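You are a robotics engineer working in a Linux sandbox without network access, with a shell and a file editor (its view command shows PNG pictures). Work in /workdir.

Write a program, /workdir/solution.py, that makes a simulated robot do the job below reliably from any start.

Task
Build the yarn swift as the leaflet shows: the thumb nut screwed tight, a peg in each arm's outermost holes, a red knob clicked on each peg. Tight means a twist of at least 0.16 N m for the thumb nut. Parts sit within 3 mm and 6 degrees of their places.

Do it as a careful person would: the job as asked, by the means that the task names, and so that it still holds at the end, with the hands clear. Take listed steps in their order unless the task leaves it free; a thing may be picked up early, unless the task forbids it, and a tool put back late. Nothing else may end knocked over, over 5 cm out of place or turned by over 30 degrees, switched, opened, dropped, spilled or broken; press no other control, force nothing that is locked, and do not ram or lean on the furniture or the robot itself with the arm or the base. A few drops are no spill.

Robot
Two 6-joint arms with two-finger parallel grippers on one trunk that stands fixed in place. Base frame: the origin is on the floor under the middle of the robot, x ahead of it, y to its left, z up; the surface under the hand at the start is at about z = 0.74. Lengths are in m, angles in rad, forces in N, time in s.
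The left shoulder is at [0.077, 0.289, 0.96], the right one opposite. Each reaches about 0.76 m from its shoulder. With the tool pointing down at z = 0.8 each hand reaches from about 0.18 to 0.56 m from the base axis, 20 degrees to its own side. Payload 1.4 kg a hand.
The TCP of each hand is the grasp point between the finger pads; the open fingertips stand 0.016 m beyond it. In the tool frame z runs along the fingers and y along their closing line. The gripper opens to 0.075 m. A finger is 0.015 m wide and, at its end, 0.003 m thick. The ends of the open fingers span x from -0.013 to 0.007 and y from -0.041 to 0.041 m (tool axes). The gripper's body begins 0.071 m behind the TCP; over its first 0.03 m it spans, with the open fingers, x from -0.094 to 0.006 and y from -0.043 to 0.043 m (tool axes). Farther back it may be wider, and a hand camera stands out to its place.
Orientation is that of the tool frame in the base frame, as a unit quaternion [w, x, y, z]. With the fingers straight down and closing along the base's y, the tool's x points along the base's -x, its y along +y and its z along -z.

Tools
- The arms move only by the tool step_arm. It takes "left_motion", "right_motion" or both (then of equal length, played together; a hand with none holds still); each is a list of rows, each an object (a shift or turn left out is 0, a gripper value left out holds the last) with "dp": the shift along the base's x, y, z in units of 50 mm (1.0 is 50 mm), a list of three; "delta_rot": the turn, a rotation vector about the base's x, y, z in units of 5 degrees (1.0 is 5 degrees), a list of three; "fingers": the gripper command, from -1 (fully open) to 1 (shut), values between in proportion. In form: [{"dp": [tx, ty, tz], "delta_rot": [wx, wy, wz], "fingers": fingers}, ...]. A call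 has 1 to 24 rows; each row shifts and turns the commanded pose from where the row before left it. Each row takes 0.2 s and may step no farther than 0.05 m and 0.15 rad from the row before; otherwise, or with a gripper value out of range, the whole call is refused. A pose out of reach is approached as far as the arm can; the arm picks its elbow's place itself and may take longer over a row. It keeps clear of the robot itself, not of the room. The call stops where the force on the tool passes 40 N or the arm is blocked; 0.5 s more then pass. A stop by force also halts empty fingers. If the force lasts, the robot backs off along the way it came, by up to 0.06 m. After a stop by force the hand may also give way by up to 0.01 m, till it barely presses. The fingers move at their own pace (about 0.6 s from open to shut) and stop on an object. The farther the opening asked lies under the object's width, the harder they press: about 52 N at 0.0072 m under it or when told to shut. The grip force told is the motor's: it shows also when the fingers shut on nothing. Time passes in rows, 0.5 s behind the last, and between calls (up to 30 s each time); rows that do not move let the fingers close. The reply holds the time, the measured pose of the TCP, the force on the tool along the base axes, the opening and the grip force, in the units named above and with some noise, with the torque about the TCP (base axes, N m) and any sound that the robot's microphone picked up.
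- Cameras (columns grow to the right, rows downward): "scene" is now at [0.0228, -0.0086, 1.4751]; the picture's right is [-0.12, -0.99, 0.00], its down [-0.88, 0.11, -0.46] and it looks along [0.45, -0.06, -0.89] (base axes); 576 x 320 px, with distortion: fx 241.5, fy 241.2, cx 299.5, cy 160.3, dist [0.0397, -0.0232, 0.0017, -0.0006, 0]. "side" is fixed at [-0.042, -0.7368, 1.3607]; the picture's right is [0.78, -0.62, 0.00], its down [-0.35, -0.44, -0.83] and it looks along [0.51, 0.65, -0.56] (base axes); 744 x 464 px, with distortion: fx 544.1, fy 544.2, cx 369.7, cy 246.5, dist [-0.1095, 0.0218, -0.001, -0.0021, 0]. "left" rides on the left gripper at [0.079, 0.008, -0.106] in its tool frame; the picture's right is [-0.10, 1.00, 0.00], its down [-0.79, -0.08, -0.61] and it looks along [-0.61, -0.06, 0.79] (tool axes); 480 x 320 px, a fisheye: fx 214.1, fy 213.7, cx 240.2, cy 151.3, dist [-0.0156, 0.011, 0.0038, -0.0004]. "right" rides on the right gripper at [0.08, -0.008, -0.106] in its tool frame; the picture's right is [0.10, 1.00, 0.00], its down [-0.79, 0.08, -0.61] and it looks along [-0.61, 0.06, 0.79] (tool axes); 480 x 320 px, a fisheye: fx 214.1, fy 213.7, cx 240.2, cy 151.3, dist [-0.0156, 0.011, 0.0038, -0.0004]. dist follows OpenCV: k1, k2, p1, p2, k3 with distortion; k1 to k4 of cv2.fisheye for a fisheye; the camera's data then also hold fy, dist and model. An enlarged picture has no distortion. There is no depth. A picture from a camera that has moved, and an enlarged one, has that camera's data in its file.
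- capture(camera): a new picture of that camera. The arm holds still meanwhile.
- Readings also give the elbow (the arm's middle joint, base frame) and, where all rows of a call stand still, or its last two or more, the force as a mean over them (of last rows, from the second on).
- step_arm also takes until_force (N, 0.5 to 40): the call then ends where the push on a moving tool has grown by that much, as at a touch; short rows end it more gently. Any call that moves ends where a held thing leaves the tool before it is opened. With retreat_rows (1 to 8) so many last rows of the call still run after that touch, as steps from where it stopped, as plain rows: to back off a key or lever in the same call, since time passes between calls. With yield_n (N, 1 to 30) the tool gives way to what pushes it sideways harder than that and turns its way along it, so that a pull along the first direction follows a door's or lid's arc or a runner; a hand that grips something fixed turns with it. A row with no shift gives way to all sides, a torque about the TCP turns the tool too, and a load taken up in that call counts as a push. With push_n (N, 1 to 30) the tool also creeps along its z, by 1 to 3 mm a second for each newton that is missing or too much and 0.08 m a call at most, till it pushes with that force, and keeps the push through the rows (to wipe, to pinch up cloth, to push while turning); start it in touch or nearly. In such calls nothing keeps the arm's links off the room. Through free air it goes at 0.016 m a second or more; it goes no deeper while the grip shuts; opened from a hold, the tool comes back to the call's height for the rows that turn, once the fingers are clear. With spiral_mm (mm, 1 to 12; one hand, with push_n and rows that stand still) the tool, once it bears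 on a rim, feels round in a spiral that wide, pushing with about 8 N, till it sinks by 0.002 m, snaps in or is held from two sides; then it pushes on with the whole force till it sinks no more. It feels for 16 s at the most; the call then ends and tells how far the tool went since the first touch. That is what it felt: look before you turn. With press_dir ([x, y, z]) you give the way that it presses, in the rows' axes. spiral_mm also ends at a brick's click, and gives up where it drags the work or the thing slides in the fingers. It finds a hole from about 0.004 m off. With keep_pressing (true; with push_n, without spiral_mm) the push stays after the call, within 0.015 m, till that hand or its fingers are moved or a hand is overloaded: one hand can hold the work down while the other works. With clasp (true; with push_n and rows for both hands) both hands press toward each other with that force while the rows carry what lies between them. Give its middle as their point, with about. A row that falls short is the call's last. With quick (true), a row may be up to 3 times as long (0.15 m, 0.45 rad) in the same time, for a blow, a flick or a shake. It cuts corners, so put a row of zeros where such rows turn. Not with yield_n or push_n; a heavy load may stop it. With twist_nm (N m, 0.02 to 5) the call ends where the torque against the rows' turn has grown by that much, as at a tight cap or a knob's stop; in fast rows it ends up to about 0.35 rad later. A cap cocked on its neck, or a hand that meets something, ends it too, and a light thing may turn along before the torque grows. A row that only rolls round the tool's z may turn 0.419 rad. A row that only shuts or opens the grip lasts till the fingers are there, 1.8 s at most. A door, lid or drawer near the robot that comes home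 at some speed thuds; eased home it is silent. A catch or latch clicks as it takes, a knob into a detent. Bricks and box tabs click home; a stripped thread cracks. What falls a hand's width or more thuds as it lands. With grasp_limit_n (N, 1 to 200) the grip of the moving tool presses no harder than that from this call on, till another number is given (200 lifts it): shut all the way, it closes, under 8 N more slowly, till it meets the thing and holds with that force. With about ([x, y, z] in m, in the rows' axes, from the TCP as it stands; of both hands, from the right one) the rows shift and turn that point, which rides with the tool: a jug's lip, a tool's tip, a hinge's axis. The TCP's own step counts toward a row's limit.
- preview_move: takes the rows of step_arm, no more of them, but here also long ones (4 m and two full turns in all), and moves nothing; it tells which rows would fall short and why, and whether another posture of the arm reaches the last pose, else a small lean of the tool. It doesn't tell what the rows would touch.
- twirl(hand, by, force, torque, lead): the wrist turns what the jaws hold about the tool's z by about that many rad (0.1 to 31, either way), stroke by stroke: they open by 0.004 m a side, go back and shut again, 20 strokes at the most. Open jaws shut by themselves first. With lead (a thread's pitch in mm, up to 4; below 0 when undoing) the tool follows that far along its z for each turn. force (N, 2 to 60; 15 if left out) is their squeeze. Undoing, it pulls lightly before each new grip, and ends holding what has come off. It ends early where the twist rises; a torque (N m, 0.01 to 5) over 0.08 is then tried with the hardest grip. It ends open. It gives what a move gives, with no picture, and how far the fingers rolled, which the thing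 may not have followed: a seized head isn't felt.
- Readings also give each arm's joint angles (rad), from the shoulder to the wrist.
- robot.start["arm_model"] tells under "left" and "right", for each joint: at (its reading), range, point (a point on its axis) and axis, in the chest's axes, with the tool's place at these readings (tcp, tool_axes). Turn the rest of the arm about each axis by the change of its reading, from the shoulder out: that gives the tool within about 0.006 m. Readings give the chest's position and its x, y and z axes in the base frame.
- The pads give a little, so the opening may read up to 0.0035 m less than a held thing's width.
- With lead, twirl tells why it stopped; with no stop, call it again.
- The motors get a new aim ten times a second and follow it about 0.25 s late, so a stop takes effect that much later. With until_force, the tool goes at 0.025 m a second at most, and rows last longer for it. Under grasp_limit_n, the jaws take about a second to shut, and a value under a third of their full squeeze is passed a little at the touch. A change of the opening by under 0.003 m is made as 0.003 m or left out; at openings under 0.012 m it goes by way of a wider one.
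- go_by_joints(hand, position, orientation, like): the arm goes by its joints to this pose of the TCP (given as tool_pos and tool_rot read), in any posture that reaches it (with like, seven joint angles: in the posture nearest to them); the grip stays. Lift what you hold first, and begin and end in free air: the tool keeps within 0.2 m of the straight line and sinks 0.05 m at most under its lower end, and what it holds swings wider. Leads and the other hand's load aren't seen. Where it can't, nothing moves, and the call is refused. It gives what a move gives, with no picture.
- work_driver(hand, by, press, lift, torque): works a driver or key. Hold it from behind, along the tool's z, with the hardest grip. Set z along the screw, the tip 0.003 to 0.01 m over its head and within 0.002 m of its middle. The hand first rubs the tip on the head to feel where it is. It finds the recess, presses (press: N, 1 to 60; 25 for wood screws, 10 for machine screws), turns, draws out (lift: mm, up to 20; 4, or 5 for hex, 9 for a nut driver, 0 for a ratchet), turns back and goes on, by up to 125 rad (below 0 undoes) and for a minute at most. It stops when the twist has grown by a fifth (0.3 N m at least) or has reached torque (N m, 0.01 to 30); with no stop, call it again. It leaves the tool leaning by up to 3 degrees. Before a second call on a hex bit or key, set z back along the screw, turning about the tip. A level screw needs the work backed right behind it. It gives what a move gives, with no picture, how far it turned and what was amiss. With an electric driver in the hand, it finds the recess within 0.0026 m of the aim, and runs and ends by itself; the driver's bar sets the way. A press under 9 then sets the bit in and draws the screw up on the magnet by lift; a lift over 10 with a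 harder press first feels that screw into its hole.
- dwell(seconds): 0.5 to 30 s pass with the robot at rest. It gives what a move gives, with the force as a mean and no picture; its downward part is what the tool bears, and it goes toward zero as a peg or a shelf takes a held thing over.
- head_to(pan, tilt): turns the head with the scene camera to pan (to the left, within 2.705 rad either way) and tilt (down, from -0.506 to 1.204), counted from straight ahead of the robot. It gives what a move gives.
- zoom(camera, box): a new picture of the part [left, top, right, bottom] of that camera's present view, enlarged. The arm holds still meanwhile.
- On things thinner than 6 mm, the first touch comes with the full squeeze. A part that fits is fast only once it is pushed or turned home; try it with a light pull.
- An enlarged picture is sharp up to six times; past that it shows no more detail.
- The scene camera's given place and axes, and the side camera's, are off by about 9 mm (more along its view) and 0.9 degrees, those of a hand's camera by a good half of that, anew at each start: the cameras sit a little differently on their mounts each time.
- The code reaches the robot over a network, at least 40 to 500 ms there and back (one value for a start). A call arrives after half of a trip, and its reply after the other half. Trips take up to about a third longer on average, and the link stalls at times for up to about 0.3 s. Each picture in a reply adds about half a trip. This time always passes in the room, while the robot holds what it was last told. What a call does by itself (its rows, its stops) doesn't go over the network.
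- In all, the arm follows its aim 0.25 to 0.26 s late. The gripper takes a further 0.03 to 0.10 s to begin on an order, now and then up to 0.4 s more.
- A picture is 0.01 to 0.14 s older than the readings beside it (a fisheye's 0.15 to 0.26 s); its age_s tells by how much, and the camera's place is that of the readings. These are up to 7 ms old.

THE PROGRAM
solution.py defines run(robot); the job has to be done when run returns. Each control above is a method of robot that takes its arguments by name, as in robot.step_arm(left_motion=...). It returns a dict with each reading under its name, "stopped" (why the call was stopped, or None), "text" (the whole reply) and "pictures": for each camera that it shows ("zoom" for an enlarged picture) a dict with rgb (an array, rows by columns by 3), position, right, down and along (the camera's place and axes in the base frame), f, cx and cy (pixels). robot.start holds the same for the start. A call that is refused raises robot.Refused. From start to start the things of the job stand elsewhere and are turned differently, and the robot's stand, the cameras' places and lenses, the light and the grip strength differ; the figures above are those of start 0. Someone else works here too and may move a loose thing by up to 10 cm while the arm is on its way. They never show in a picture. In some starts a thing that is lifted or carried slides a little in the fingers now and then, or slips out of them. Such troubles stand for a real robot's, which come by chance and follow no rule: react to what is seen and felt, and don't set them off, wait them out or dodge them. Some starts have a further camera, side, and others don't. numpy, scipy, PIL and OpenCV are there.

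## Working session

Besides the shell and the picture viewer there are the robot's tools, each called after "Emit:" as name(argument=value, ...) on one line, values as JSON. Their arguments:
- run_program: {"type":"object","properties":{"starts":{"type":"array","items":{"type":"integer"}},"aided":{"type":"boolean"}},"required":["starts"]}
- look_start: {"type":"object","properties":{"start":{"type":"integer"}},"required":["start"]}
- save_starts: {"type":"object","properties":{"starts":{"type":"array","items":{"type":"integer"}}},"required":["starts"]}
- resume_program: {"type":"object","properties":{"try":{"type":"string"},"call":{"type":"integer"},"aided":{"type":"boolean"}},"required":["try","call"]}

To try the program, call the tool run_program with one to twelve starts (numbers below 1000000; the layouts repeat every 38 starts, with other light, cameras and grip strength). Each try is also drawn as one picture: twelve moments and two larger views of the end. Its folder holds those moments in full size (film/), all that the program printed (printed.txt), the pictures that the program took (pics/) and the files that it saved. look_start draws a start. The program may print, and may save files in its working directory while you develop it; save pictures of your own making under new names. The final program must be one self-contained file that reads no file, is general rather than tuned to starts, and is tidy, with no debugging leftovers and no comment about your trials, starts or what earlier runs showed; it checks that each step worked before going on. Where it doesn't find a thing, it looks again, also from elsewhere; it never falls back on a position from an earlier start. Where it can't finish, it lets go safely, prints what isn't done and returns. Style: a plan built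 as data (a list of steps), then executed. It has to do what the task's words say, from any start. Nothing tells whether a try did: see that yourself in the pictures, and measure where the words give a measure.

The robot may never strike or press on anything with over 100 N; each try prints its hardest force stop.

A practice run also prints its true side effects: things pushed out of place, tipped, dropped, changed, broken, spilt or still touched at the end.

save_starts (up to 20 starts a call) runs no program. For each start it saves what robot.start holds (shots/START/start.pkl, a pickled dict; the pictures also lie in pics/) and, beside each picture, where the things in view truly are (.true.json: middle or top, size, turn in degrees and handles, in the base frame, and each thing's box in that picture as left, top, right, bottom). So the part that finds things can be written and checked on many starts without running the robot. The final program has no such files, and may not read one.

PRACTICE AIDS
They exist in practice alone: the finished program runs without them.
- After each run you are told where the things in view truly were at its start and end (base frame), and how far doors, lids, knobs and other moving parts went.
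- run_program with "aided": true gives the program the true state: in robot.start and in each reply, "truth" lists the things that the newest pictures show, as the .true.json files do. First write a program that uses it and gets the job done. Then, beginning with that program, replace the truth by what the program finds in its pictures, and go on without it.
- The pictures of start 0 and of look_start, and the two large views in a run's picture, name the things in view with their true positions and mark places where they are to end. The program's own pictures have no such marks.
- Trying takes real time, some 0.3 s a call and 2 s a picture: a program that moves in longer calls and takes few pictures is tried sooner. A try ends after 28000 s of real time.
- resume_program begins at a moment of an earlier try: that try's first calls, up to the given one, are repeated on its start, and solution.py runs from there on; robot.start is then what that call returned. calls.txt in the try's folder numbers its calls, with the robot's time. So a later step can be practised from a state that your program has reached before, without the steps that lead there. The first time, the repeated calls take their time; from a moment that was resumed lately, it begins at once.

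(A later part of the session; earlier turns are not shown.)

```bash
cd /workdir && cat tmp/t7a.txt; cut -c1-300 runs/031_start15/printed.txt | sed -n '1,150p'
```

```text
2 [0.43 0.02 0.75] []
   foot[c10.7 l pitch 16 along -38 roll 0] -> [-28.  28.] 14 cross foot[c3.7 l pitch 0 along 28 roll 0] yaw 59 spacer[c2.1 l pitch 12 along 0 roll 0] washer[c0.5 l pitch 12 along 0 roll 0] lower arm[c9.6 l pitch 8 along 25 roll 4] yaw 135 upper arm[c5.2 r pitch 24 along 27 roll -5] yaw -135 nut[c3.0 l pitch 12 along 0 roll 0] stroke l 225 pitch 0 TURN 14 peg[c2.1 r pitch 12 along 0 roll 0] peg[c2.4 r pitch 20 along 0 roll 0] peg[c3.4 r pitch 28 along 0 roll 0] TURN 90 peg[c3.4 r pitch 28 along 0 roll 0] knob[c2.5 r pitch 4 along 0 roll 0] knob[c3.6 r pitch 12 along 0 roll 0] knob[c5.2 r pitch 28 along 0 roll 0] TURN 45 knob[c2.5 r pitch 4 along 0 roll 0] -> [  59. -141.] 31 TURN -44 knob[c3.4 l pitch 28 along 0 roll 0] TURN -90 21s
6 [0.43 0.02 0.75] []
   foot[c10.4 l pitch 16 along -38 roll 0] -> [-28.  28.] -29 cross foot[c3.6 l pitch 8 along 28 roll 0] yaw 15 spacer[c4.0 l pitch -12 along 0 roll 0] -> [ 86. 151.] 0 spacer[c2.3 l pitch 12 along 0 roll 0] washer[c0.5 l pitch 12 along 0 roll 0] lower arm[c9.6 l pitch 8 along 25 roll 4] yaw -44 upper arm[c5.2 r pitch 24 along 27 roll -5] yaw 45 FAIL no hand can take the nut [(array([-172.,  279.,    5.]), 90)] 19s
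7 [ 0.34 -0.03  0.75] []
   foot[c8.9 r pitch 0 along 37 roll 0] -> [28. -0.] -45 cross foot[c3.6 l pitch 8 along 28 roll 0] yaw 180 spacer[c2.7 l pitch 12 along 0 roll 0] washer[c0.9 l pitch 12 along 0 roll 0] lower arm[c6.8 l pitch 16 along 25 roll 0] yaw 135 TURN -29 upper arm[c3.3 r pitch 8 along 28 roll 0] yaw -165 nut[c3.3 r pitch 28 along 0 roll 0] stroke r 239 pitch 0 TURN -14 peg[c2.1 r pitch 12 along 0 roll 0] peg[c2.4 r pitch 4 along 0 roll 0] peg[c2.8 r pitch 20 along 0 roll 0] peg[c4.0 r pitch 28 along 0 roll 0] knob[c2.2 r pitch 12 along 0 roll 0] knob[c2.7 r pitch 20 along 0 roll 0] knob[c3.6 r pitch -12 along 0 roll 0] TURN 45 knob[c4.3 l pitch 12 along 0 roll 0] -> [132. 387.] -45 TURN -44 knob[c2.4 l pitch 12 along 0 roll 0] 19s
8 [0.39 0.07 0.75] []
   cross foot[c3.3 l pitch 0 along 28 roll 0] yaw 45 spacer[c7.1 l pitch -36 along 0 roll 0] -> [162.   4.] -75 spacer[c2.1 l pitch 4 along 0 roll 0] washer[c0.7 l pitch 4 along 0 roll 0] lower arm[c8.0 l pitch 8 along 25 roll 0] yaw -45 TURN -29 upper arm[c4.7 r pitch 24 along 27 roll 0] yaw 15 nut[c2.0 l pitch 12 along 0 roll 0] stroke l 239 pitch 0 TURN 29 peg[c2.0 r pitch 12 along 0 roll 0] peg[c2.1 r pitch 12 along 0 roll 0] peg[c4.6 r pitch 36 along 0 roll 0] TURN -90 peg[c2.1 r pitch 12 along 0 roll 0] knob[c2.0 r pitch 12 along 0 roll 0] knob[c2.4 r pitch 20 along 0 roll 0] knob[c3.5 l pitch 28 along 0 roll 0] FAIL no hand can take the knob [(array([-145.,  -24.,    0.]), 0)] 24s
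11 [ 0.39 -0.08  0.75] []
   cross foot[c4.7 l pitch 0 along 27 roll 0] yaw 45 spacer[c7.0 l pitch -36 along 0 roll 0] -> [122. 150.] -90 spacer[c2.9 l pitch 20 along 0 roll 0] washer[c1.0 r pitch 20 along 0 roll 0] lower arm[c8.1 l pitch 24 along 24 roll 0] yaw -45 TURN -29 upper arm[c3.5 r pitch 8 along 28 roll 0] yaw 15 nut[c2.8 r pitch 20 along 0 roll 0] stroke r 239 pitch 0 TURN 29 peg[c2.0 r pitch 12 along 0 roll 0] peg[c2.4 r pitch 20 along 0 roll 0] peg[c2.5 r pitch 4 along 0 roll 0] peg[c3.4 r pitch 28 along 0 roll 0] FAIL no hand can take the knob [(array([  44., -145.,    0.]), 0), (array([  98., -269.,    0.]), 0), (array([-155.,  -42.,   -3.]), 31), (array([   2., -197.,    0.]), 0)] 21s
12 [0.43 0.07 0.75] []
   foot[c8.7 l pitch 8 along 37 roll 0] -> [-28.  14.] 0 cross foot[c3.6 l pitch 0 along 28 roll 0] yaw 45 spacer[c2.5 l pitch 4 along 0 roll 0] washer[c0.5 l pitch 12 along 0 roll 0] lower arm[c9.8 l pitch 8 along 25 roll 4] yaw -45 upper arm[c5.7 r pitch 24 along 28 roll -5] yaw 45 nut[c2.9 l pitch 4 along 0 roll 0] stroke l 239 pitch 0 peg[c2.1 r pitch 12 along 0 roll 0] peg[c2.3 r pitch 20 along 0 roll 0] peg[c6.4 l pitch 44 along 0 roll 0] peg[c6.7 r pitch 44 along 0 roll 0] knob[c2.2 r pitch 12 along 0 roll 0] knob[c2.7 r pitch 12 along 0 roll 0] TURN 45 knob[c2.8 r pitch 4 along 0 roll 0] -> [  67. -204.] -76 TURN 44 knob[c2.3 r pitch 12 along 0 roll 0] TURN 45 knob[c2.7 r pitch 12 along 0 roll 0] -> [-100.  -99.] 75 TURN -45 knob[c3.8 l pitch 28 along 0 roll 0] TURN -89 23s
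19 [ 0.34 -0.08  0.75] []
   foot[c8.8 r pitch 0 along 37 roll 0] -> [28. 28.] 29 cross foot[c3.8 l pitch 8 along 27 roll 0] yaw 74 spacer[c4.7 l pitch -20 along 0 roll 0] washer[c0.8 r pitch 12 along 0 roll 0] lower arm[c7.6 l pitch 8 along -25 roll 0] yaw 135 TURN 29 upper arm[c3.3 r pitch 8 along 28 roll 0] yaw -105 nut[c4.5 r pitch -20 along 0 roll 0] stroke r 239 pitch 0 peg[c2.1 r pitch 12 along 0 roll 0] peg[c2.3 r pitch 12 along 0 roll 0] peg[c2.6 r pitch -4 along 0 roll 0] peg[c3.8 r pitch 28 along 0 roll 0] FAIL no hand can take the knob [(array([  92., -388.,    0.]), 0), (array([-103., -182.,    0.]), 0), (array([ -42., -249.,    0.]), 0), (array([-156., -324.,   -4.]), 28)] 13s
15 [0.39 0.02 0.75] []
   cross foot[c3.5 l pitch 0 along 28 roll 0] yaw 45 spacer[c2.6 r pitch 20 along 0 roll 0] washer[c0.7 l pitch 12 along 0 roll 0] lower arm[c7.7 l pitch 8 along 25 roll 0] yaw -45 TURN -29 upper arm[c4.1 r pitch 16 along 28 roll 0] yaw 15 nut[c3.6 l pitch 4 along 0 roll 0] stroke l 225 pitch 0 TURN 29 peg[c2.0 r pitch 12 along 0 roll 0] peg[c2.1 r pitch 4 along 0 roll 0] peg[c3.5 r pitch 28 along 0 roll 0] peg[c4.7 r pitch 36 along 0 roll 0] knob[c2.1 r pitch 12 along 0 roll 0] knob[c2.2 r pitch 4 along 0 roll 0] knob[c3.3 l pitch 20 along 0 roll 0] TURN 45 knob[c2.8 r pitch 4 along 0 roll 0] -> [-87. -69.] -75 TURN 44 knob[c4.5 r pitch 28 along 0 roll 0] TURN -90 16s
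9 [ 0.39 -0.03  0.75] []
   cross foot[c3.8 l pitch 0 along 27 roll 0] yaw 45 spacer[c2.4 l pitch 12 along 0 roll 0] washer[c0.8 l pitch 12 along 0 roll 0] lower arm[c7.7 l pitch 16 along 25 roll 0] yaw -30 TURN 29 upper arm[c3.8 r pitch 8 along 28 roll 0] yaw 90 nut[c2.9 l pitch 12 along 0 roll 0] stroke r 225 pitch 0 TURN -45 peg[c2.0 r pitch 12 along 0 roll 0] peg[c2.2 r pitch 4 along 0 roll 0] peg[c2.8 r pitch 20 along 0 roll 0] peg[c4.2 r pitch 36 along 0 roll 0] knob[c2.4 r pitch 12 along 0 roll 0] knob[c2.4 r pitch 4 along 0 roll 0] knob[c3.6 r pitch 20 along 0 roll 0] knob[c4.3 l pitch 36 along 0 roll 0] 16s
 101 take <c7.5 left lower arm@[532, 233, 749] pitch 8 along 25 roll 0 tilt 0>
 102  travel left [532, 210, 819] off [-2.9 -4.9 0.4 0 0.2 -0.5]
 102  inspect left lower arm@[532, 233, 749]
 104   look [2.8 2.7 2.0 0 -0.4 0.2] board 0.96 | lower arm [-0.3 -0.2 0 0 0 0.1] 0.99/383 E[7,-2,0]y-0t0/0
 108  trim 3 x [1.3 0.1 -3.3 -0.1 0.3 -0.4] -> [0.4 0.3 0.9 -0.2 0.4 -0.1] left 0.6
 109  grip 0.000 ->0.0297
 109  forget lower arm@[532, 233, 749]
 110  -> take True
 110 insert left foot@[393, 23, 749] 
 111  travel left [409, 7, 878] off [2.4 1.6 0.4 -0.4 0 0.8]
 111  line_up left foot@[393, 23, 749]  0.032
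 113   look [-1.2 -1.5 -2.6 0.1 0.6 -0.5] board 0.91 | lower arm [-0.4 -0.1 0.2 -0.3 0 -0.1] 0.90/336 E[7,-2,0]y-1t1/1 | foot [0.4 -1.1 0 0 0 -0.3] 0.00/0 E[6,-2,0]y-1t0/0
 115   trim 2 x [5 2 -12 -1 -1 1] -> [-0.2 0.1 1.8 -0.1 -0.6 0.1] left 0.9
 117   look [0 -0.5 0.2 0.1 0 -0.1] board 0.92 | lower arm [-0.1 0 0.2 -0.1 0 0] 0.88/344 E[8,-2,1]y-1t0/1 | foot [-0.3 0.3 0 0 0 0.1] 0.00/0 E[6,-2,0]y-1t0/0
 117   trim 0 x [-0.1 0 1.4 -0.1 -0.6 0.3] -> [-0.1 0 1.4 -0.1 -0.6 0.3] left 0.7
 118  soft  short of goal [0.4 0.3 -0.3 0.1 0.1 0.1] F [-7.6 4.5 -0.8] tz -0.02 open 0.0297
 118  slide_down left  
 119   soft  short of goal [-1.2 -0.1 -3.4 -0.3 0.1 -0.2] F [2.8 -2.0 1.0] tz -0.05 open 0.0297
 120   soft  short of goal [-0.4 0.1 -2.9 0 -0.3 0.2] F [0.2 -1.1 3.2] tz 0.08 open 0.0297
 120   -> slide_down True
 120  let_go left 0.044
 121   grip 0.043 ->0.0427
 124  look [-0.1 -0.2 0 0 0 0.1] board 0.91 | foot [0.4 -0.4 0 0 0 0] 0.62/39 E[6,-1,0]y-1t0/0 | lower arm [-0.2 0.6 0.1 -0.4 0 0.3] 0.99/273 E[6,-1,0]y-0t0/0
#### done: put the arm with its notch up on the bolt 23 calls
== checkpoint real 43s call 124
 124 turn_arms -0.524
 124  push_arms -0.524
 125   travel left [295, 77, 865] off [-4.3 -1.0 1.8 -0.2 0.1 -0.5]
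 126   look [1.8 2.4 0.5 -0.6 -0.7 0.4] board 0.95 | foot [0.4 -0.3 0 0 0 0.2] 1.00/11 E[6,-1,0]y-0t0/0 | lower arm [-0.5 0.2 -0.1 0.7 -0.1 0] 0.85/150 E[6,-1,0]y-0t0/0
 128   soft  short of goal [2.2 -2.5 -1.1 -0.4 -0.1 -0.1] F [-4.9 1.7 1.1] tz 0.07 open 0.0000
 130   look [-0.3 0.3 -0.6 0.1 0 -0.1] board 0.97 | foot [0.3 0.6 0 0 0 -0.1] 0.97/38 E[6,-1,0]y-0t0/0 | lower arm [-0.3 -0.9 -0.1 0.1 -0.4 -0.6] 0.99/113 E[7,-1,0]y-1t0/0
 130   -> push_arms True
 130 take <c4.1 right upper arm@[529, -198, 749] pitch 16 along 27 roll 0 tilt 0>
 131  travel left [250, 360, 1020] off [0.2 -6.0 -9.4 -1.5 1.9 -0.2]
 132  travel right [529, -173, 819] off [-1.8 -1.5 -0.4 -0.1 0.2 0]
 132  inspect right upper arm@[529, -198, 749]
 134   look [3.4 2.1 4.1 -0.3 0 0.2] board 0.79 | upper arm [0.1 0 0 0 0 0] 0.86/283 E[4,-3,0]y-0t0/0
 136  trim 1 x [-1.3 2.5 -0.6 0 0.3 0.2] -> [-0.5 -0.3 -1.3 0 0.4 -0.1] left 0.9
 137  grip 0.000 ->0.0297
 137  forget upper arm@[529, -198, 749]
 138  -> take True
 138 insert right lower arm@[393, 25, 807] 
 139  travel right [417, 31, 871] off [-0.1 -0.2 0.6 0.1 -0.3 -0.2]
 139  line_up right lower arm@[393, 25, 807]  0.023
 141   look [-2.3 2.1 -2.2 0.2 0.2 -0.1] board 0.77 | upper arm [0.2 0.1 0.3 0 0.3 0] 0.88/150 E[7,0,1]y-1t1/1 | foot [0.2 -1.1 0 0 0 -0.2] 1.00/97 E[6,0,0]y-1t0/0 | lower arm [-0.2 0.5 0.2 0.2 0.6 0.2] 0.89/396 E[7,-1,0]y-1t0/0
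 145   trim 4 x [4 -1 -12 1 -1 0] -> [0 -0.3 1.2 0 -1.0 0] left 0.9
 147   look [-0.3 -0.2 -1.1 0.1 0.1 0] board 0.49 | upper arm [0 0 0 0 0 0] 0.88/138 E[7,-2,0]y-1t1/1 | foot [-0.8 0.4 0 0 0 -0.3] 0.98/92 E[7,-1,0]y-1t0/0 | lower arm [0.6 0.1 -0.1 0.3 0.2 -0.2] 0.83/411 E[7,-1,0]y-1t1/0
 148   trim 1 x [0.7 -0.7 2.2 0.2 -1.3 -0.2] -> [-0.3 -0.1 0 0.1 -1.0 -0.9] left 0.6
 150   look [0.2 0.4 -0.3 0 0 0.2] board 0.80 | upper arm [0 0 0 0 0 0] 0.87/142 E[8,-1,0]y0t1/1 | foot [-0.4 -0.7 0 0 0 0.3] 0.98/92 E[7,-1,0]y-1t0/0 | lower arm [0.1 0.8 0 0.1 -0.2 0.2] 0.90/412 E[8,-1,0]y-1t1/0
 150   trim 0 x [0.3 -0.3 0.3 0 -1.1 -0.9] -> [0.3 -0.3 0.3 0 -1.1 -0.9] left 0.7
 151  soft  short of goal [-0.5 -1.3 -8.2 -0.6 0.7 0] F [-0.8 0.1 0.3] tz 0.04 open 0.0297
 151  slide_down right  
 152   push 7 short of goal [2.3 2.3 3.4 0.5 -0.5 0.1] F [-0.4 -1.0 2.0] tz 0.04 open 0.0297
 152   -> slide_down False
the upper arm did not go in; once more
 153  soft  short of goal [2.0 2.4 2.7 0.3 -0.3 0.1] F [-0.6 -0.3 -4.9] tz 0.08 open 0.0297
 153  line_up right lower arm@[394, 25, 807]  0.023
 155   look [0 -0.4 0.2 -0.1 -0.1 -0.1] board 0.76 | upper arm [0 0 0 0 0 0] 0.88/141 E[7,0,1]y-1t0/0 | foot [1.2 0.4 0 0 0 -0.1] 1.00/99 E[6,0,0]y-1t0/0 | lower arm [-0.7 -1.0 0.1 0.1 0 -0.1] 0.92/406 E[7,-1,0]y-1t1/0
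 158   trim 3 x [2.2 4.4 -4.2 0.8 -0.8 0.1] -> [-0.2 0.1 0 -0.1 -0.7 -0.2] left 0.4
 160   look [0.9 0 2.2 0.1 -0.5 0] board 0.73 | upper arm [0.1 0 -0.1 0 0 0] 0.88/141 E[7,-1,1]y-1t1/1 | foot [-0.8 -1.6 0 0 0 -0.2] 0.63/93 E[8,0,0]y-1t0/0 | lower arm [-0.1 1.9 -0.1 0.8 0 -0.1] 0.50/411 E[9,0,0]y-1t2/0
 162   trim 2 x [0.4 0.5 -2.0 0.1 -0.9 -0.3] -> [0 0.5 -0.3 0 -1.0 0.7] left 0.9
 164   look [-0.6 0.4 -1.4 0 0.4 0.1] board 0.72 | upper arm [-0.1 0 0.1 0 0.1 0] 0.87/141 E[8,0,0]y-0t1/1 | foot [0 1.1 0 0 0 0.2] 1.00/91 E[7,-1,0]y-1t0/0 | lower arm [0.6 -1.0 0.1 -0.5 0.1 0.1] 0.89/411 E[8,-1,0]y-1t1/0
 165   trim 1 x [0 -0.6 1.0 -0.1 -1.0 0.7] -> [0.4 -0.4 1.0 0.1 -0.9 0.3] left 0.9
 166  soft  short of goal [-0.7 0 -0.9 -0.2 0.2 0.1] F [-2.3 -0.8 0.7] tz 0.02 open 0.0297
 166  slide_down right  
 167   soft  short of goal [0.3 -0.3 4.2 0.1 -0.5 0.1] F [7.0 6.3 -1.3] tz -0.07 open 0.0297
 168   look [-0.2 -0.2 -0.4 -0.1 0.2 0] board 0.14 | upper arm [-0.4 0 0.1 0 0.2 0.1] 0.86/70 E[6,0,1]y0t0/1 | foot [1.1 0.1 0 0 0 0.3] 0.88/65 E[6,0,0]y-0t0/0 | lower arm [-1.0 -0.4 -0.2 -1.1 -0.1 0.1] 0.98/128 E[7,0,0]y-1t0/0
 172   trim 4 x [0.5 1.0 4.0 -0.3 0 0.1] -> [-1.0 0 -2.3 -0.8 0.7 0.2] left 0.8
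 173   soft  short of goal [0.7 -0.1 -1.6 0 -0.2 -0.1] F [-6.2 -7.1 -1.7] tz -0.01 open 0.0297
 174   soft  short of goal [0.6 0.5 -3.1 0.1 0 0.2] F [0.4 0.3 1.4] tz 0.05 open 0.0297
 174   -> slide_down True
 174  let_go right 0.035
 175   grip 0.043 ->0.0427
 178  look [0.1 -0.3 0.2 0 -0.2 -0.2] board 0.76 | foot [0.1 0 0 0 0 -0.1] 0.91/158 E[6,0,0]y-0t0/0 | lower arm [0.4 0 0.3 -0.1 0 -0.3] 0.91/427 E[6,0,0]y0t0/0 | upper arm [0 -0.6 0.3 0.3 0.2 -0.3] 0.94/191 E[6,0,0]y-0t0/0
#### done: lap the other arm over it 54 calls
== checkpoint real 134s call 178
 178 take <c3.6 left nut@[262, 266, 749] pitch -4 along 0 roll 0 tilt 0>
 179  travel right [250, -380, 1020] off [3.3 -1.7 -4.0 0.4 1.3 -0.1]
 180  travel left [262, 266, 821] off [4.5 -1.8 3.7 -0.7 -1.2 0.2]
 180  inspect left nut@[262, 266, 749]
 182   look [1.1 -2.0 -3.5 -0.4 -0.5 0.5] board 1.00 | nut [0 1.1 0 0 0 0.1] 0.70/123 E[9,0,1]t0/0
 183  trim 0 x [1.6 0.4 -1.2 0 -0.4 0.3] -> [1.6 0.4 -1.2 0 -0.4 0.3] left 0.8
 184  grip 0.000 ->0.0266
 184  forget nut@[263, 266, 749]
 185  -> take True
 185 insert left foot@[393, 26, 749] 
 186  travel left [393, 27, 882] off [6.3 2.2 -3.5 0.4 0 -0.1]
 186  line_up left foot@[393, 26, 749]  0.005
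 188   look [-1.2 -0.6 4.0 0.6 0 -0.3] board 1.00 | nut [-0.7 0 -2.4 -0.1 -0.4 0] 0.54/138 E[6,-2,1]t0/1 | foot [-0.7 1.5 0 0 0 -0.1] 0.90/185 E[6,-2,0]y-1t0/0 | lower arm [1.4 -0.9 -0.1 0 0 0.1] 0.98/206 E[6,-1,0]y-90t0/0 | upper arm [-0.8 -1.4 0 -0.3 0 0.1] 0.98/327 E[6,-1,0]y0t0/0
 192   trim 4 x [8 -1 -20 -0 -1 0] -> [-0.1 -0.3 -0.4 -0.9 -1.2 1.1] left 0.6
 193   look [-0.7 0 0.3 -0.1 0 -0.3] board 1.00 | nut [0 0.2 0.1 0.2 0 0] 0.48/81 E[6,-1,2]t1/0 | foot [0.6 -0.8 0 0 0 0.1] 1.00/70 E[6,-1,0]y-0t0/0 | lower arm [-0.9 0.4 0 -0.2 0.1 0] 1.00/123 E[6,0,0]y-90t0/0 | upper arm [0.2 0.9 0 0.3 0.2 0] 1.00/136 E[6,0,0]y0t1/0
 194   trim 1 x [0.5 0.8 -0.8 -0.8 -1.1 1.4] -> [-0.3 -0.2 -0.8 -0.8 -1.1 1.2] left 0.6
 195  soft  short of goal [-1.5 1.0 -2.9 0.6 0.5 0] F [-5.3 4.3 0] tz -0.09 open 0.0266
 195  slide_down left  
 196   soft  short of goal [-0.6 1.2 -6.0 0.1 0 0.2] F [4.8 -6.3 3.5] tz -0.08 open 0.0266
 196   -> slide_down True
 196  let_go left 0.030
 197   grip 0.040 ->0.0396
 200  look [-0.1 -0.2 -2.0 0.1 0.2 -0.1] board 0.98 | foot [-0.2 0.7 0 0 0 0.3] 0.99/161 E[6,-1,0]y-0t0/0 | lower arm [0.3 -0.5 -0.1 0 -0.4 0.3] 0.95/212 E[6,0,0]y-1t0/0 | upper arm [-0.4 -0.2 -0.1 -0.7 -0.1 0.3] 0.99/308 E[6,0,0]y89t1/0 | nut [0.9 -0.5 1.0 0 0 0.3] 0.62/137 E[6,-1,1]t0/0
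#### done: put the thumb nut on the bolt 22 calls
== checkpoint real 174s call 200
 200 screw nut@[392, 25, 835]
 202  travel left [392, 24, 881] off [1.7 1.4 0.3 0 -0.2 0.1]
 204  look [0.8 0.1 1.3 -0.5 0.1 0.3] board 0.98 | foot [-1.0 -0.3 0 0 0 0.2] 0.95/148 E[7,-2,0]y0t0/0 | lower arm [0.8 0.7 -0.1 0.1 0.6 0.2] 0.97/235 E[6,-1,0]y-0t0/0 | upper arm [0.7 -0.6 -0.1 0.8 0 0.1] 0.97/301 E[7,-1,0]y89t1/0 | nut [-0.1 1.3 0.2 0 0 0.2] 0.69/131 E[7,-2,1]t0/0
 206  look [-0.3 -0.2 0 -0.1 0.2 0] board 0.00 | foot [0.3 0.3 0 0 0 -0.3] 1.00/51 E[7,-2,0]y-0t0/0 | lower arm [-0.1 -0.4 -0.2 -0.1 0.2 -0.2] 1.00/92 E[6,-1,0]y-1t1/0 | upper arm [-0.4 0 -0.3 0.2 0.1 -0.2] 0.96/115 E[6,-1,0]y89t1/0 | nut [0.3 -0.3 -0.5 0 0 -0.3] 0.41/92 E[7,-2,1]t0/0
 208  trim 2 x [-2.3 2.0 -1.1 0.3 0.3 0] -> [0.3 -0.2 -1.0 0 -0.4 -0.1] left 0.7
 209  grip 0.000 ->0.0266
 210  push 9 short of goal [-0.4 0.5 1.1 0.1 0 -0.3] F [-5.1 3.6 7.3] tz 0.06 open 0.0266
 211  push 9 short of goal [1.1 0 1.5 0.9 -0.6 -0.5] F [1.7 -1.8 7.6] tz 0.08 open 0.0266
 212  soft  short of goal [-1.3 0 -1.8 0.2 0.3 -0.1] F [0.2 -1.5 0] tz -0.06 open 0.0266
 213  grip 0.055 ->0.0548
 216  look [-0.1 0.1 0.3 0.1 0.1 0] board 0.00 | foot [0.6 0.3 0 0 0 0] 1.00/49 E[6,-2,0]y-0t0/0 | lower arm [-0.6 -0.9 0.1 0 -0.2 0] 0.98/99 E[6,-2,0]y-1t1/0 | upper arm [-0.9 0.7 0.2 -0.4 0 0.1] 0.97/110 E[6,-2,0]y89t1/0 | nut [0.7 0.2 0.9 0 0 0] 0.39/97 E[6,-2,1]t0/0
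 218  trim 2 x [-0.7 -2.5 0.5 -0.4 -0.3 -0.1] -> [-0.4 -0.8 0 0.3 -0.4 -1.4] left 0.5
 219  grip 0.000 ->0.0266
 220  push 9 short of goal [-1.1 2.5 2.8 0.5 0.2 -0.2] F [-2.5 1.3 6.8] tz 0.09 open 0.0264
 221  push 9 short of goal [2.3 -0.1 3.4 0.4 -0.7 -0.1] F [3.5 -2.7 6.2] tz 0.07 open 0.0264
 222  soft  short of goal [-0.5 0.7 -1.2 0.2 0.3 0.1] F [0.9 -0.9 -0.3] tz -0.01 open 0.0264
 223  grip 0.055 ->0.0546
 226  look [-0.1 0 0.3 0 0 0] board 0.00 | foot [-0.9 -1.6 0 0 0 0] 0.98/47 E[6,-2,0]y-0t0/0 | lower arm [-0.1 1.8 0 0.1 -0.1 0] 1.00/103 E[6,-2,0]y-1t0/0 | upper arm [1.8 0.1 0 -0.1 0 0] 0.99/109 E[6,-2,0]y89t1/0 | nut [-1.3 -1.7 0 0 0 0] 0.43/93 E[7,-2,1]t0/0
 227  trim 1 x [2.9 -1.0 -1.6 -0.1 -0.1 0.2] -> [-0.4 -1.4 -1.2 -0.2 0.3 0] left 0.9
 228  grip 0.000 ->0.0266
 229  push 9 short of goal [0.5 1.5 1.5 0.3 -0.3 -0.2] F [-5.3 4.3 6.8] tz 0.11 open 0.0266
 230  push 9 short of goal [1.4 -0.5 1.7 0.3 -0.4 -0.4] F [1.7 -2.0 6.7] tz 0.10 open 0.0266
 231  soft  short of goal [-0.8 0.5 -1.1 0 0.1 0] F [0.6 -0.9 -0.5] tz 0.03 open 0.0266
 232  grip 0.055 ->0.0546
 235  look [-0.3 -0.1 -0.2 -0.1 0.2 0] board 0.00 | foot [-0.4 0.1 0 0 0 -0.2] 1.00/49 E[6,-3,0]y-0t0/0 | lower arm [0.4 0.3 0 -0.2 0.1 -0.1] 1.00/99 E[6,-3,0]y-1t1/0 | upper arm [0.3 -0.4 0 0.1 0.2 -0.1] 0.98/115 E[6,-3,0]y89t1/0 | nut [-0.3 0.1 0.3 0 0 -0.2] 0.40/92 E[6,-3,2]t0/0
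 238  trim 3 x [-0.5 0.5 -1.7 0.1 0.1 0.1] -> [-2.1 0.2 -0.8 0.2 0.4 0] left 1.4
 239  grip 0.000 ->0.0271
 240  push 9 short of goal [0.7 1.1 1.8 0.7 -0.4 -0.3] F [-5.3 4.7 7.1] tz 0.07 open 0.0268
 241  push 9 short of goal [-0.4 -0.8 1.8 0.2 0 -0.4] F [2.0 -3.1 6.2] tz 0.08 open 0.0268
 242  soft  short of goal [-1.1 0 -1.0 0.1 0.2 0] F [-0.2 -0.8 0.2] tz 0.02 open 0.0268
 243  grip 0.055 ->0.0550
 246  look [0.3 -0.3 -0.7 -0.2 -0.2 0] board 0.00 | foot [-0.6 1.1 0 0 0 0.2] 1.00/45 E[6,-3,0]y-0t0/0 | lower arm [1.3 -0.2 0 0 0 0.1] 1.00/102 E[6,-2,0]y-1t1/0 | upper arm [-0.2 -1.4 -0.1 0.1 -0.2 0.1] 0.98/110 E[6,-3,0]y89t1/0 | nut [-0.9 1.1 -0.6 0 0 0.2] 0.39/94 E[6,-4,1]t0/0
 247  trim 1 x [-0.1 -1.8 -0.7 0 0 0] -> [-0.5 -0.9 -0.4 0.2 -0.2 -1.4] left 0.6
 248  grip 0.000 ->0.0266
 249  push 9 short of goal [-0.5 1.7 2.6 0.1 0 0] F [-4.4 3.1 5.6] tz 0.06 open 0.0266
 250  push 9 short of goal [2.1 -0.3 2.7 0.5 -0.3 -0.4] F [2.8 -2.7 7.0] tz 0.09 open 0.0266
 251  soft  short of goal [-0.9 0.1 -1.2 0.1 0.1 0] F [1.2 -2.0 1.0] tz 0.02 open 0.0266
 252  grip 0.055 ->0.0546
 255  look [0.3 -0.1 -0.1 -0.1 -0.2 0] board 0.00 | foot [-1.4 -0.5 0 0 0 0] 1.00/42 E[6,-4,0]y-0t0/0 | lower arm [1.0 1.1 0 0.1 -0.2 0] 1.00/105 E[5,-3,0]y89t0/0 | upper arm [1.1 -1.0 -0.1 -0.2 -0.1 0] 0.98/109 E[5,-3,0]y-1t0/0 | nut [-1.7 -0.7 0 0 0 0] 0.45/93 E[6,-4,1]t0/0
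 256  trim 1 x [2.9 0.1 -1.5 0.1 0 -0.1] -> [-0.5 -0.7 -0.8 -0.2 0.2 -3.2] left 0.5
 257  grip 0.000 ->0.0266
 258  push 9 short of goal [0.5 0.9 2.0 0.3 -0.1 -0.1] F [-5.0 3.7 6.8] tz 0.07 open 0.0266
 259  push 9 short of goal [0.3 -1.0 1.9 0.1 -0.1 -0.5] F [1.8 -1.7 7.5] tz 0.07 open 0.0266
 260  soft  short of goal [0 0.7 -0.8 0.1 0.3 0.1] F [0 1.1 0.4] tz -0.04 open 0.0266
 261  grip 0.055 ->0.0546
 264  look [-0.1 0 -0.3 0 0 0] board 0.00 | foot [-0.6 -0.3 0 0 0 0] 1.00/46 E[6,-4,0]y-0t0/0 | lower arm [0.3 0.6 0 -0.1 -0.1 0] 1.00/98 E[6,-3,0]y90t0/0 | upper arm [0.6 -0.3 0 -0.1 0.1 0] 0.97/114 E[6,-3,0]y-1t0/0 | nut [-0.6 -0.2 0 0 0 0] 0.41/94 E[6,-4,1]t0/0
 265  trim 1 x [-1.1 0.1 -1.7 0.2 0.3 -0.2] -> [0.4 -0.9 -0.1 0.1 0.1 0.7] left 0.6
 266  grip 0.000 ->0.0266
 267  push 9 short of goal [0.4 0.6 1.9 -0.5 0.2 -0.3] F [-4.8 3.7 6.7] tz 0.05 open 0.0266
```

```bash
cd /workdir && cat > v.sh <<'E'
#!/bin/bash
# v.sh RUN FROM TO [grep] : log lines for calls FROM..TO, free-body details shortened
f=$(ls -d /workdir/runs/$1*|head -1)/printed.txt
awk -v a=$2 -v b=$3 '{ if ($1 ~ /^[0-9]+$/) n=$1; if (n>=a && n<=b) print }' $f | sed -e 's/short of goal //' -e 's/lower arm/LA/g' -e 's/upper arm/UA/g' -e 's/cross foot/CF/g' | grep -E "${4:-.}" | cut -c1-${W:-220}
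E
chmod +x v.sh; W=150 ./v.sh 031 285 380
```

```text
 285  soft  [-1.2 -0.2 -1.1 -0.1 0.3 -0.1] F [1.4 -2.7 1.0] tz 0.02 open 0.0266
 286  grip 0.055 ->0.0548
 289  look [-0.4 0 0.3 0 0.2 0] board 0.00 | foot [-0.3 1.3 0 0 0 -0.2] 0.95/44 E[6,-4,0]y-0t0/0 | LA [0.7 -1.3 0 -0.1 -0.1 -0.2] 1.00/101 E[5,-4,0]y-
 290  trim 1 x [-0.5 -1.2 -2.0 -0.1 -0.4 0] -> [-0.2 -0.6 -1.2 -0.5 -0.1 -0.9] left 0.8
 291  grip 0.000 ->0.0268
 292  push 9 [-0.1 4.3 1.7 0.6 -0.1 -1.9] F [-6.7 5.0 7.7] tz 0.30 open 0.0268
 293  soft  [-0.4 0 -2.2 0.1 0.2 0.1] F [2.3 -1.3 0.9] tz -0.02 open 0.0268
 294  grip 0.055 ->0.0550
 297  look [0.9 1.4 -0.7 0.1 -0.2 -0.1] board 1.00 | foot [2 -2 0 -0 -0 40] 0.89/158 E[6,-2,0]y-89t0/0 | LA [-3 1 0 0 0 42] 0.97/292 E[6,-2,0]y90t0/0 
 298  trim 1 x [-1.4 1.8 -1.8 -0.2 0.4 0.3] -> [-0.3 0.5 -0.8 -0.2 0.1 0.3] left 0.5
 299  grip 0.000 ->0.0266
 300  push 9 [-8.1 7.3 1.2 1.9 1.4 -2.0] F [-4.5 4.7 7.8] tz 0.33 open 0.0266
 301  soft  [-2.2 -1.5 -2.3 0.2 0.2 -0.2] F [-0.6 -0.1 -0.4] tz 0.08 open 0.0266
 302  grip 0.055 ->0.0548
 305  look [0.1 0.7 -0.4 0.2 0 0.1] board 1.00 | foot [-1 1 0 0 0 -21] 0.91/137 E[6,-2,0]y-0t0/0 | LA [1 -0 -0 0 -0 -15] 1.00/312 E[6,-2,0]y-1t0/0 | U
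 305  trim 0 x [-0.1 -0.7 -1.4 -0.3 -0.1 0.2] -> [-0.1 -0.7 -1.4 -0.3 -0.1 0.2] left 1.0
 306  grip 0.000 ->0.0268
 307  push 9 [-2.6 5.0 1.6 0.8 0.3 -2.1] F [-4.1 1.9 7.3] tz 0.30 open 0.0268
 308  soft  [-0.1 0.4 -2.4 0 0.1 0] F [4.1 -3.2 2.2] tz 0.00 open 0.0268
 309  grip 0.055 ->0.0548
 312  look [-0.3 -0.3 0.2 0 0.1 -0.1] board 1.00 | foot [1.5 -1.7 0 0 0 -9.0] 0.11/113 E[6,-2,0]y-81t0/0 | LA [-2 0 -0 -0 -0 -12] 0.63/254 E[6,-2,0]y8
 313  trim 1 x [0.3 2.5 -0.3 0.1 0 -0.1] -> [0 -1.1 0.4 0.1 -0.2 1.6] left 0.7
 314  grip 0.000 ->0.0266
 315  push 17 [-4.0 -1.0 4.5 -1.0 0.3 -3.2] F [-4 3 14] tz 0.44 open 0.0266
 316  soft  [-0.9 0.4 -3.4 0.4 -0.1 -0.1] F [-0.3 0.9 -0.3] tz -0.02 open 0.0266
 317  grip 0.055 ->0.0546
 320  look [0.4 0.3 -0.1 0.1 0 0.1] board 1.00 | foot [-0.2 -0.7 0 0 0 2.0] 0.01/136 E[7,-1,0]y-53t0/0 | LA [-0 1 0 0 0 -24] 0.53/237 E[7,-1,0]y90t0/0
#### done: screw the thumb nut tight 121 calls
== checkpoint real 779s call 321
 321 turn_arms -0.678 0.140
 321  push_arms -0.678
 322   travel left [360, 111, 865] off [2.2 -0.8 3.8 -0.7 -0.6 0.4]
 323   look [-1.1 -1.2 2.1 0.4 0.2 -0.2] board 0.93 | foot [1.2 -0.3 0 0 0 -0.2] 0.00/69 E[6,0,0]y-53t0/0 | LA [-1.2 -0.5 0.1 -0.4 -0.3 -0.3] 0.89/128
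 325   soft  [-0.1 3.9 -5.0 0.5 0.4 -0.2] F [-7.4 3.6 -0.1] tz 0.06 open 0.0000
 327   look [1.2 2.3 -1.6 -0.1 0.2 0] board 1.00 | foot [0.2 -0.2 0 0 0 -0.6] 0.00/52 E[6,0,0]y-54t0/0 | LA [-0.3 -0.2 -0.1 -0.6 -0.4 -1.2] 0.80/163 E
 327   -> push_arms True
 327 take <c2.1 right peg@[443, -305, 752] pitch 4 along 0 roll 0 tilt 0>
 328  travel left [250, 360, 1020] off [5.3 3.6 -0.5 -0.9 0.5 0.1]
 329  travel right [442, -305, 863] off [2.5 -2.9 5.6 -0.6 -0.7 0.3]
 329  inspect right peg@[443, -305, 752]
 331   look [0.3 -1.2 1.0 0 -0.3 0] board 0.75 | peg [0 0.2 0 0 0 -0.1] 0.94/108 E[3,-3,0]t0/0
 333  trim 1 x [-0.3 2.3 -3.0 0.1 0.1 -0.1] -> [-0.8 0.4 -0.8 -0.1 0.1 0] left 0.6
 334  grip 0.000 ->0.0125
 334  forget peg@[443, -305, 752]
 335  -> take True
 335 insert right LA@[411, 12, 807] 
 336  travel right [321, -120, 908] off [-1.4 -3.2 -1.8 0 0.1 0]
 336  line_up right LA@[411, 12, 807]  0.015
 338   look [-1.3 -1.4 -2.7 0.1 -0.2 0.1] board 0.51 | peg [3.1 0.9 -6.9 0.6 1.5 0] 0.82/78 E[7,2,-6]t2/0 | foot [0.3 0.7 0 0 0 0.1] 0.00/151 E[5,-1,0
 341   trim 3 x [-0.1 -4.1 -7.7 0.9 -3.0 0.1] -> [-0.1 -0.2 0.1 0 -0.1 1.6] left 0.4
 342   look [-0.4 -0.1 -0.3 0 0 0] board 0.34 | peg [-0.1 0.1 0 0 -0.2 0.1] 0.80/50 E[7,2,-7]t1/3 | foot [0 -1 0 0 0 -35] 0.95/61 E[6,0,0]y-89t0/0 | L
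 345   trim 3 x [1.1 0.4 -0.9 0.2 -0.3 1.6] -> [-0.7 -0.2 -0.4 0 0 1.8] left 0.9
 346  soft  [0.2 -1.0 -1.1 -0.1 0.3 -0.2] F [-0.4 -0.2 2.3] tz 0.10 open 0.0125
 346  press_peg right  
 347   soft  [5.3 4.1 -8.7 0.8 0 0] F [3.1 3.1 5.9] tz -0.05 open 0.0125
 348   push 5 [5.1 6.0 -3.2 1.3 -1.0 0.2] F [-4.4 -3.7 7.9] tz -0.07 open 0.0125
 349   push 9 [10 10 6 3 -2 0] F [-0.6 -0.9 8.4] tz 0.03 open 0.0125
 350   soft  [3.9 3.6 -0.4 0.4 -0.7 0.5] F [-4.5 -3.2 -1.5] tz 0.04 open 0.0125
 350   -> press_peg True
 350  let_go right 0.045
 351   grip 0.026 ->0.0255
 354  look [-0.4 0.2 -0.2 0.2 -0.1 0] board 0.55 | foot [-0.3 -0.7 0 0 0 -0.3] 0.96/91 E[5,0,0]y-90t0/0 | LA [-0.5 0.6 0 -0.8 0.3 0.6] 0.89/102 E[5,-1
 354  forget peg@[323, -121, 808]
push peg 1 into an outermost hole: the peg is not seen in its place
 354 recover
 355  soft  [-0.3 0.5 0.2 0 0 0] F [0.4 0.8 -0.5] tz -0.03 open 0.0255
 356  grip 0.040 ->0.0396
== checkpoint real 860s call 357
 357 turn_arms -0.621 0.140
 357  push_arms -0.621
 358   travel right [250, -380, 1020] off [0.1 2.7 -3.3 0.8 1.3 0.1]
 359   travel left [303, 42, 865] off [0.4 0.3 -1.1 0.4 -0.4 0.4]
 360   look [-0.7 -1.1 0.7 0.3 -0.4 0.1] board 0.95 | foot [-0.6 0.3 0 0 0 0] 0.97/36 E[5,-1,0]y90t0/0 | LA [0.3 0.5 0.3 0.8 -1.2 -0.3] 0.95/100 E[6,-
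 362   soft  [1.4 0.9 1.9 -0.2 -0.7 -0.3] F [-5.3 1.8 0] tz 0.06 open 0.0000
 364   look [0.2 0.4 -1.4 -0.3 -0.3 0.2] board 0.93 | foot [-0.4 0.6 0 0 0 -0.5] 0.70/33 E[5,-2,0]y90t0/0 | LA [0.7 0.2 -0.1 0.2 -0.7 -0.1] 0.96/101 E
 364   -> push_arms True
 364 take <c2.1 right peg@[443, -260, 752] pitch 4 along 0 roll 0 tilt 0>
 365  travel left [250, 360, 1020] off [3.3 1.9 -1.1 -0.4 0.8 0.1]
 366  travel right [442, -260, 863] off [1.9 -4.6 3.7 0.1 -1.0 -0.2]
 366  inspect right peg@[443, -260, 752]
 368   look [1.2 0.7 3.5 -0.3 0 -0.3] board 0.82 | peg [-0.2 0.2 0 0 0 -0.2] 0.98/102 E[3,-3,0]t0/0
 370  trim 1 x [2.8 -1.6 -1.7 0.2 -0.4 -0.2] -> [-0.8 -0.1 -0.6 0.2 0.4 0] left 0.4
 371  grip 0.000 ->0.0125
 371  forget peg@[443, -260, 752]
 372  -> take True
 372 insert right LA@[411, 11, 807] 
 373  travel right [262, -46, 909] off [-3.8 2.1 3.8 0.2 -0.6 0.6]
 373  line_up right LA@[411, 11, 807]  0.015
 375   look [0.2 -0.3 -4.1 0 0 0.2] board 0.74 | peg [5 1 -10 1 -2 0] 0.63/89 E[7,3,-11]t2/1 | foot [-0.1 -0.8 0 0 0 -0.2] 0.83/94 E[6,-2,0]y89t0/0 | 
 378   trim 3 x [-3.1 -1.3 1.4 -1.0 -1.2 0.9] -> [-0.3 -0.2 -1.0 0 -0.4 0.6] left 0.5
 379   look [0.4 0.7 0.6 0.3 -0.1 -0.1] board 0.00 | peg [-0.1 0.1 0.4 0.1 0.3 0] 0.66/53 E[8,2,-10]t1/1 | foot [0 -0.1 0 0 0 0] 0.69/36 E[6,-2,0]y89t
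 380   trim 1 x [-0.5 -1.2 -2.0 -0.5 -0.7 0.7] -> [0.4 -0.2 0.5 0 -1.0 0.2] left 0.6
```

```bash
cd /workdir && W=170 ./v.sh 031 380 451
```

```text
 380   trim 1 x [-0.5 -1.2 -2.0 -0.5 -0.7 0.7] -> [0.4 -0.2 0.5 0 -1.0 0.2] left 0.6
 381  soft  [0 -0.4 -1.8 -0.3 0.3 0] F [-2.1 -2.8 0] tz 0.00 open 0.0125
 381  press_peg right  
 382   soft  [3.9 2.3 -6.4 0.5 -0.3 -0.1] F [3.4 2.8 3.8] tz 0.07 open 0.0125
 383   push 5 [3.0 3.7 -3.1 0.4 -0.4 -0.2] F [0.6 1.2 9.6] tz -0.02 open 0.0125
 384   push 9 [3.1 2.7 -2.3 0.6 -0.5 0.2] F [-3.7 -4.7 9.2] tz 0.05 open 0.0125
 385   soft  [-2.1 -1.0 -3.0 -0.2 0.8 -0.2] F [-3.9 -3.4 -1.4] tz -0.05 open 0.0125
 385   -> press_peg True
 385  let_go right 0.045
 386   grip 0.026 ->0.0255
 389  look [-0.7 -0.3 -0.9 0 0.2 0.2] board 0.63 | foot [-0.1 0.6 0 0 0 0.9] 0.94/132 E[5,-2,0]y-90t0/0 | LA [0.4 0.1 0.1 -0.2 0.4 0.5] 0.93/191 E[5,-2,0]y90t1/0 | UA [0.
#### done: push peg 1 into an outermost hole 32 calls
== checkpoint real 941s call 389
 389 turn_arms -0.013 0.140
 389 take <c2.1 right peg@[444, -215, 752] pitch 12 along 0 roll 0 tilt 0>
 390  travel right [441, -215, 864] off [-2.6 1.2 -3.8 0.1 1.0 0.2]
 390  inspect right peg@[444, -215, 752]
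 392   look [-1.3 -0.3 4.1 -0.2 -0.3 -0.2] board 0.78 | peg [-0.4 0 0 0 0 -0.1] 0.97/109 E[3,-3,0]t0/0
 394  trim 1 x [3.0 0.7 -1.3 0.6 -0.7 0] -> [1.6 0.4 -1.1 0.6 -0.4 0] left 0.8
 395  grip 0.000 ->0.0128
 395  forget peg@[443, -215, 752]
 396  -> take True
 396 insert right UA@[411, 11, 807] 
 397  travel right [464, -139, 909] off [-0.4 -7.5 -2.1 -0.6 0.5 -0.4]
 397  line_up right UA@[411, 11, 807]  0.015
 399   look [0.6 -0.3 0.1 0.2 0.2 0.1] board 0.90 | peg [1.0 0.6 -0.6 0.4 -0.9 0] 0.73/88 E[4,-2,-1]t2/1 | foot [-0.5 -0.2 0 0 0 -0.2] 0.80/88 E[6,-2,0]y-90t0/0 | LA [0.3
 405   trim 6 x [1 -8 -17 -1 0 0] -> [0.7 0.4 0.7 0.6 -1.6 -1.8] left 1.0
 406   look [-0.2 1.4 -0.2 0 0.2 0.4] board 0.66 | peg [-0.5 -0.2 0.6 -0.2 0.6 0] 0.64/56 E[4,-2,1]t1/1 | foot [0.1 0 0 0 0 0.1] 0.96/46 E[6,-2,0]y-90t0/0 | LA [-0.2 0.2 
 408   trim 2 x [1.1 -1.1 1.6 0.9 -3.4 -2.4] -> [-0.1 -0.2 0.6 -0.1 0.3 -3.8] left 0.5
 409   look [-0.3 -0.4 0.2 0 0 0] board 0.88 | peg [-0.1 0 0 0 0.1 0] 0.64/58 E[4,-3,0]t3/3 | foot [0.2 -0.1 0 0 0 0] 0.98/46 E[6,-2,0]y-90t0/0 | LA [-0.1 -0.3 0 -0.3 -0.
 409   trim 0 x [-0.3 0.2 -0.4 0.1 0.4 -4.2] -> [-0.3 0.2 -0.4 0.1 0.4 -4.2] left 0.5
 410  soft  [-0.7 -0.1 -4.2 -0.2 0.5 0] F [-3.3 -0.3 0.5] tz -0.05 open 0.0125
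 410  press_peg right  
 411   soft  [-0.6 -0.6 -4.4 0.1 0.7 0.2] F [-0.5 0.9 2.2] tz -0.03 open 0.0125
 412   push 5 [0.4 0.4 0.9 0 -0.1 -0.1] F [-3.3 -0.1 3.0] tz -0.09 open 0.0125
 413   push 9 [0.2 0.6 0.6 0.1 0 0.1] F [-0.1 0.4 2.7] tz 0.03 open 0.0125
 414   soft  [0 -0.5 0.6 -0.6 -0.2 0.3] F [-0.9 1.1 -2.7] tz 0.07 open 0.0125
 414   -> press_peg True
 414  let_go right 0.045
 415   grip 0.026 ->0.0255
 418  look [0.2 0.1 -1.0 -0.1 0 -0.3] board 0.94 | foot [-0.3 0.1 0 0 0 -0.1] 0.79/90 E[6,-2,0]y-89t0/0 | LA [0.4 0.1 0.1 -0.4 -0.6 0.3] 0.44/93 E[5,-2,0]y-89t1/0 | UA [0
#### done: push peg 2 into an outermost hole 29 calls
== checkpoint real 999s call 418
 418 turn_arms -0.021 0.140
 418 take <c3.3 right peg@[443, -350, 752] pitch 28 along 0 roll 0 tilt 0>
 419  travel right [438, -350, 864] off [4.2 -1.6 1.1 0.2 -0.6 0.1]
 419  inspect right peg@[443, -350, 752]
 421   look [0.7 1.4 1.2 -0.1 0.6 -0.2] board 0.59 | peg [-0.7 0.1 0 0 0 -0.1] 0.97/139 E[2,-3,0]t0/0
 423  trim 1 x [-1.0 1.5 -4.8 -0.1 0.4 0.2] -> [-1.3 0.3 -0.9 -0.2 0.2 -0.1] left 0.6
 424  grip 0.000 ->0.0125
 424  forget peg@[442, -350, 752]
 425  -> take True
 425 insert right UA@[411, 11, 807] 
 426  travel right [350, 156, 909] off [2.3 -3.6 3.6 0.4 -0.3 -0.4]
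 426  line_up right UA@[411, 11, 807]  0.015
 428   look [-3.4 -2.8 -3.4 -0.3 -0.4 0.4] board 1.00 | peg [4.6 0.9 -3.8 0.3 1.2 0.2] 0.94/98 E[9,2,-4]t1/0 | foot [-0.7 1.0 0 0 0 0.3] 0.94/31 E[5,-3,0]y-89t0/0 | LA [0
 434   trim 6 x [4.6 -3.5 -3.8 1.9 -1.2 -1.1] -> [-0.6 -0.2 -1.7 2.1 -1.4 -3.9] left 1.5
 435   look [0.9 -0.5 0.1 0 -0.2 -0.3] board 0.99 | peg [0.9 0 -0.7 0 -0.6 0.2] 1.00/51 E[8,2,-4]t1/1 | foot [-0.3 -0.6 0 0 0 -0.3] 0.96/24 E[6,-3,0]y-89t0/0 | LA [-0.6 0
 441   trim 6 x [-1.9 -0.6 -1.0 1.9 -1.0 -3.7] -> [-0.7 -0.6 -0.7 1.5 -1.5 -2.3] left 1.1
 442   look [-0.3 0.1 -0.2 0 0.1 0] board 1.00 | peg [0.1 0 -0.1 0 -0.1 0.2] 1.00/52 E[8,2,-4]t1/1 | foot [-0.1 0.4 0 0 0 0.1] 0.78/27 E[5,-3,0]y-89t0/0 | LA [0.4 0.1 0 0
 445   trim 3 x [-0.5 -0.9 -0.6 1.3 -1.4 -2.6] -> [0.2 0.6 0.1 1.7 -1.7 -2.5] left 1.1
 446  soft  [0.1 0 -1.0 -0.1 0.1 0] F [-5.1 -6.5 -0.2] tz 0.03 open 0.0125
 446  press_peg right  
 447   soft  [-4.8 0.2 -9.7 -1.3 0.7 0.2] F [-3.9 -8.1 0.6] tz -0.04 open 0.0125
 448   push 5 [-4.2 -0.6 -7.0 -1.0 0.7 0.4] F [-3.8 -6.2 6.2] tz 0.07 open 0.0125
 448   -> press_peg False
the peg did not go in; once more
 449  soft  [-0.1 3.1 8.8 0.8 -0.6 0.3] F [-1.3 -1.5 -2.7] tz -0.01 open 0.0125
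 449  line_up right UA@[411, 10, 807]  0.015
 451   look [0 -0.3 -0.8 -0.1 -0.2 0.1] board 0.98 | peg [1.7 0.1 -1.6 -0.1 -0.7 0.1] 0.97/96 E[10,3,-5]t1/1 | foot [-0.3 0.5 0 0 0 -0.7] 0.73/52 E[5,-4,0]y89t0/0 | LA [0
```

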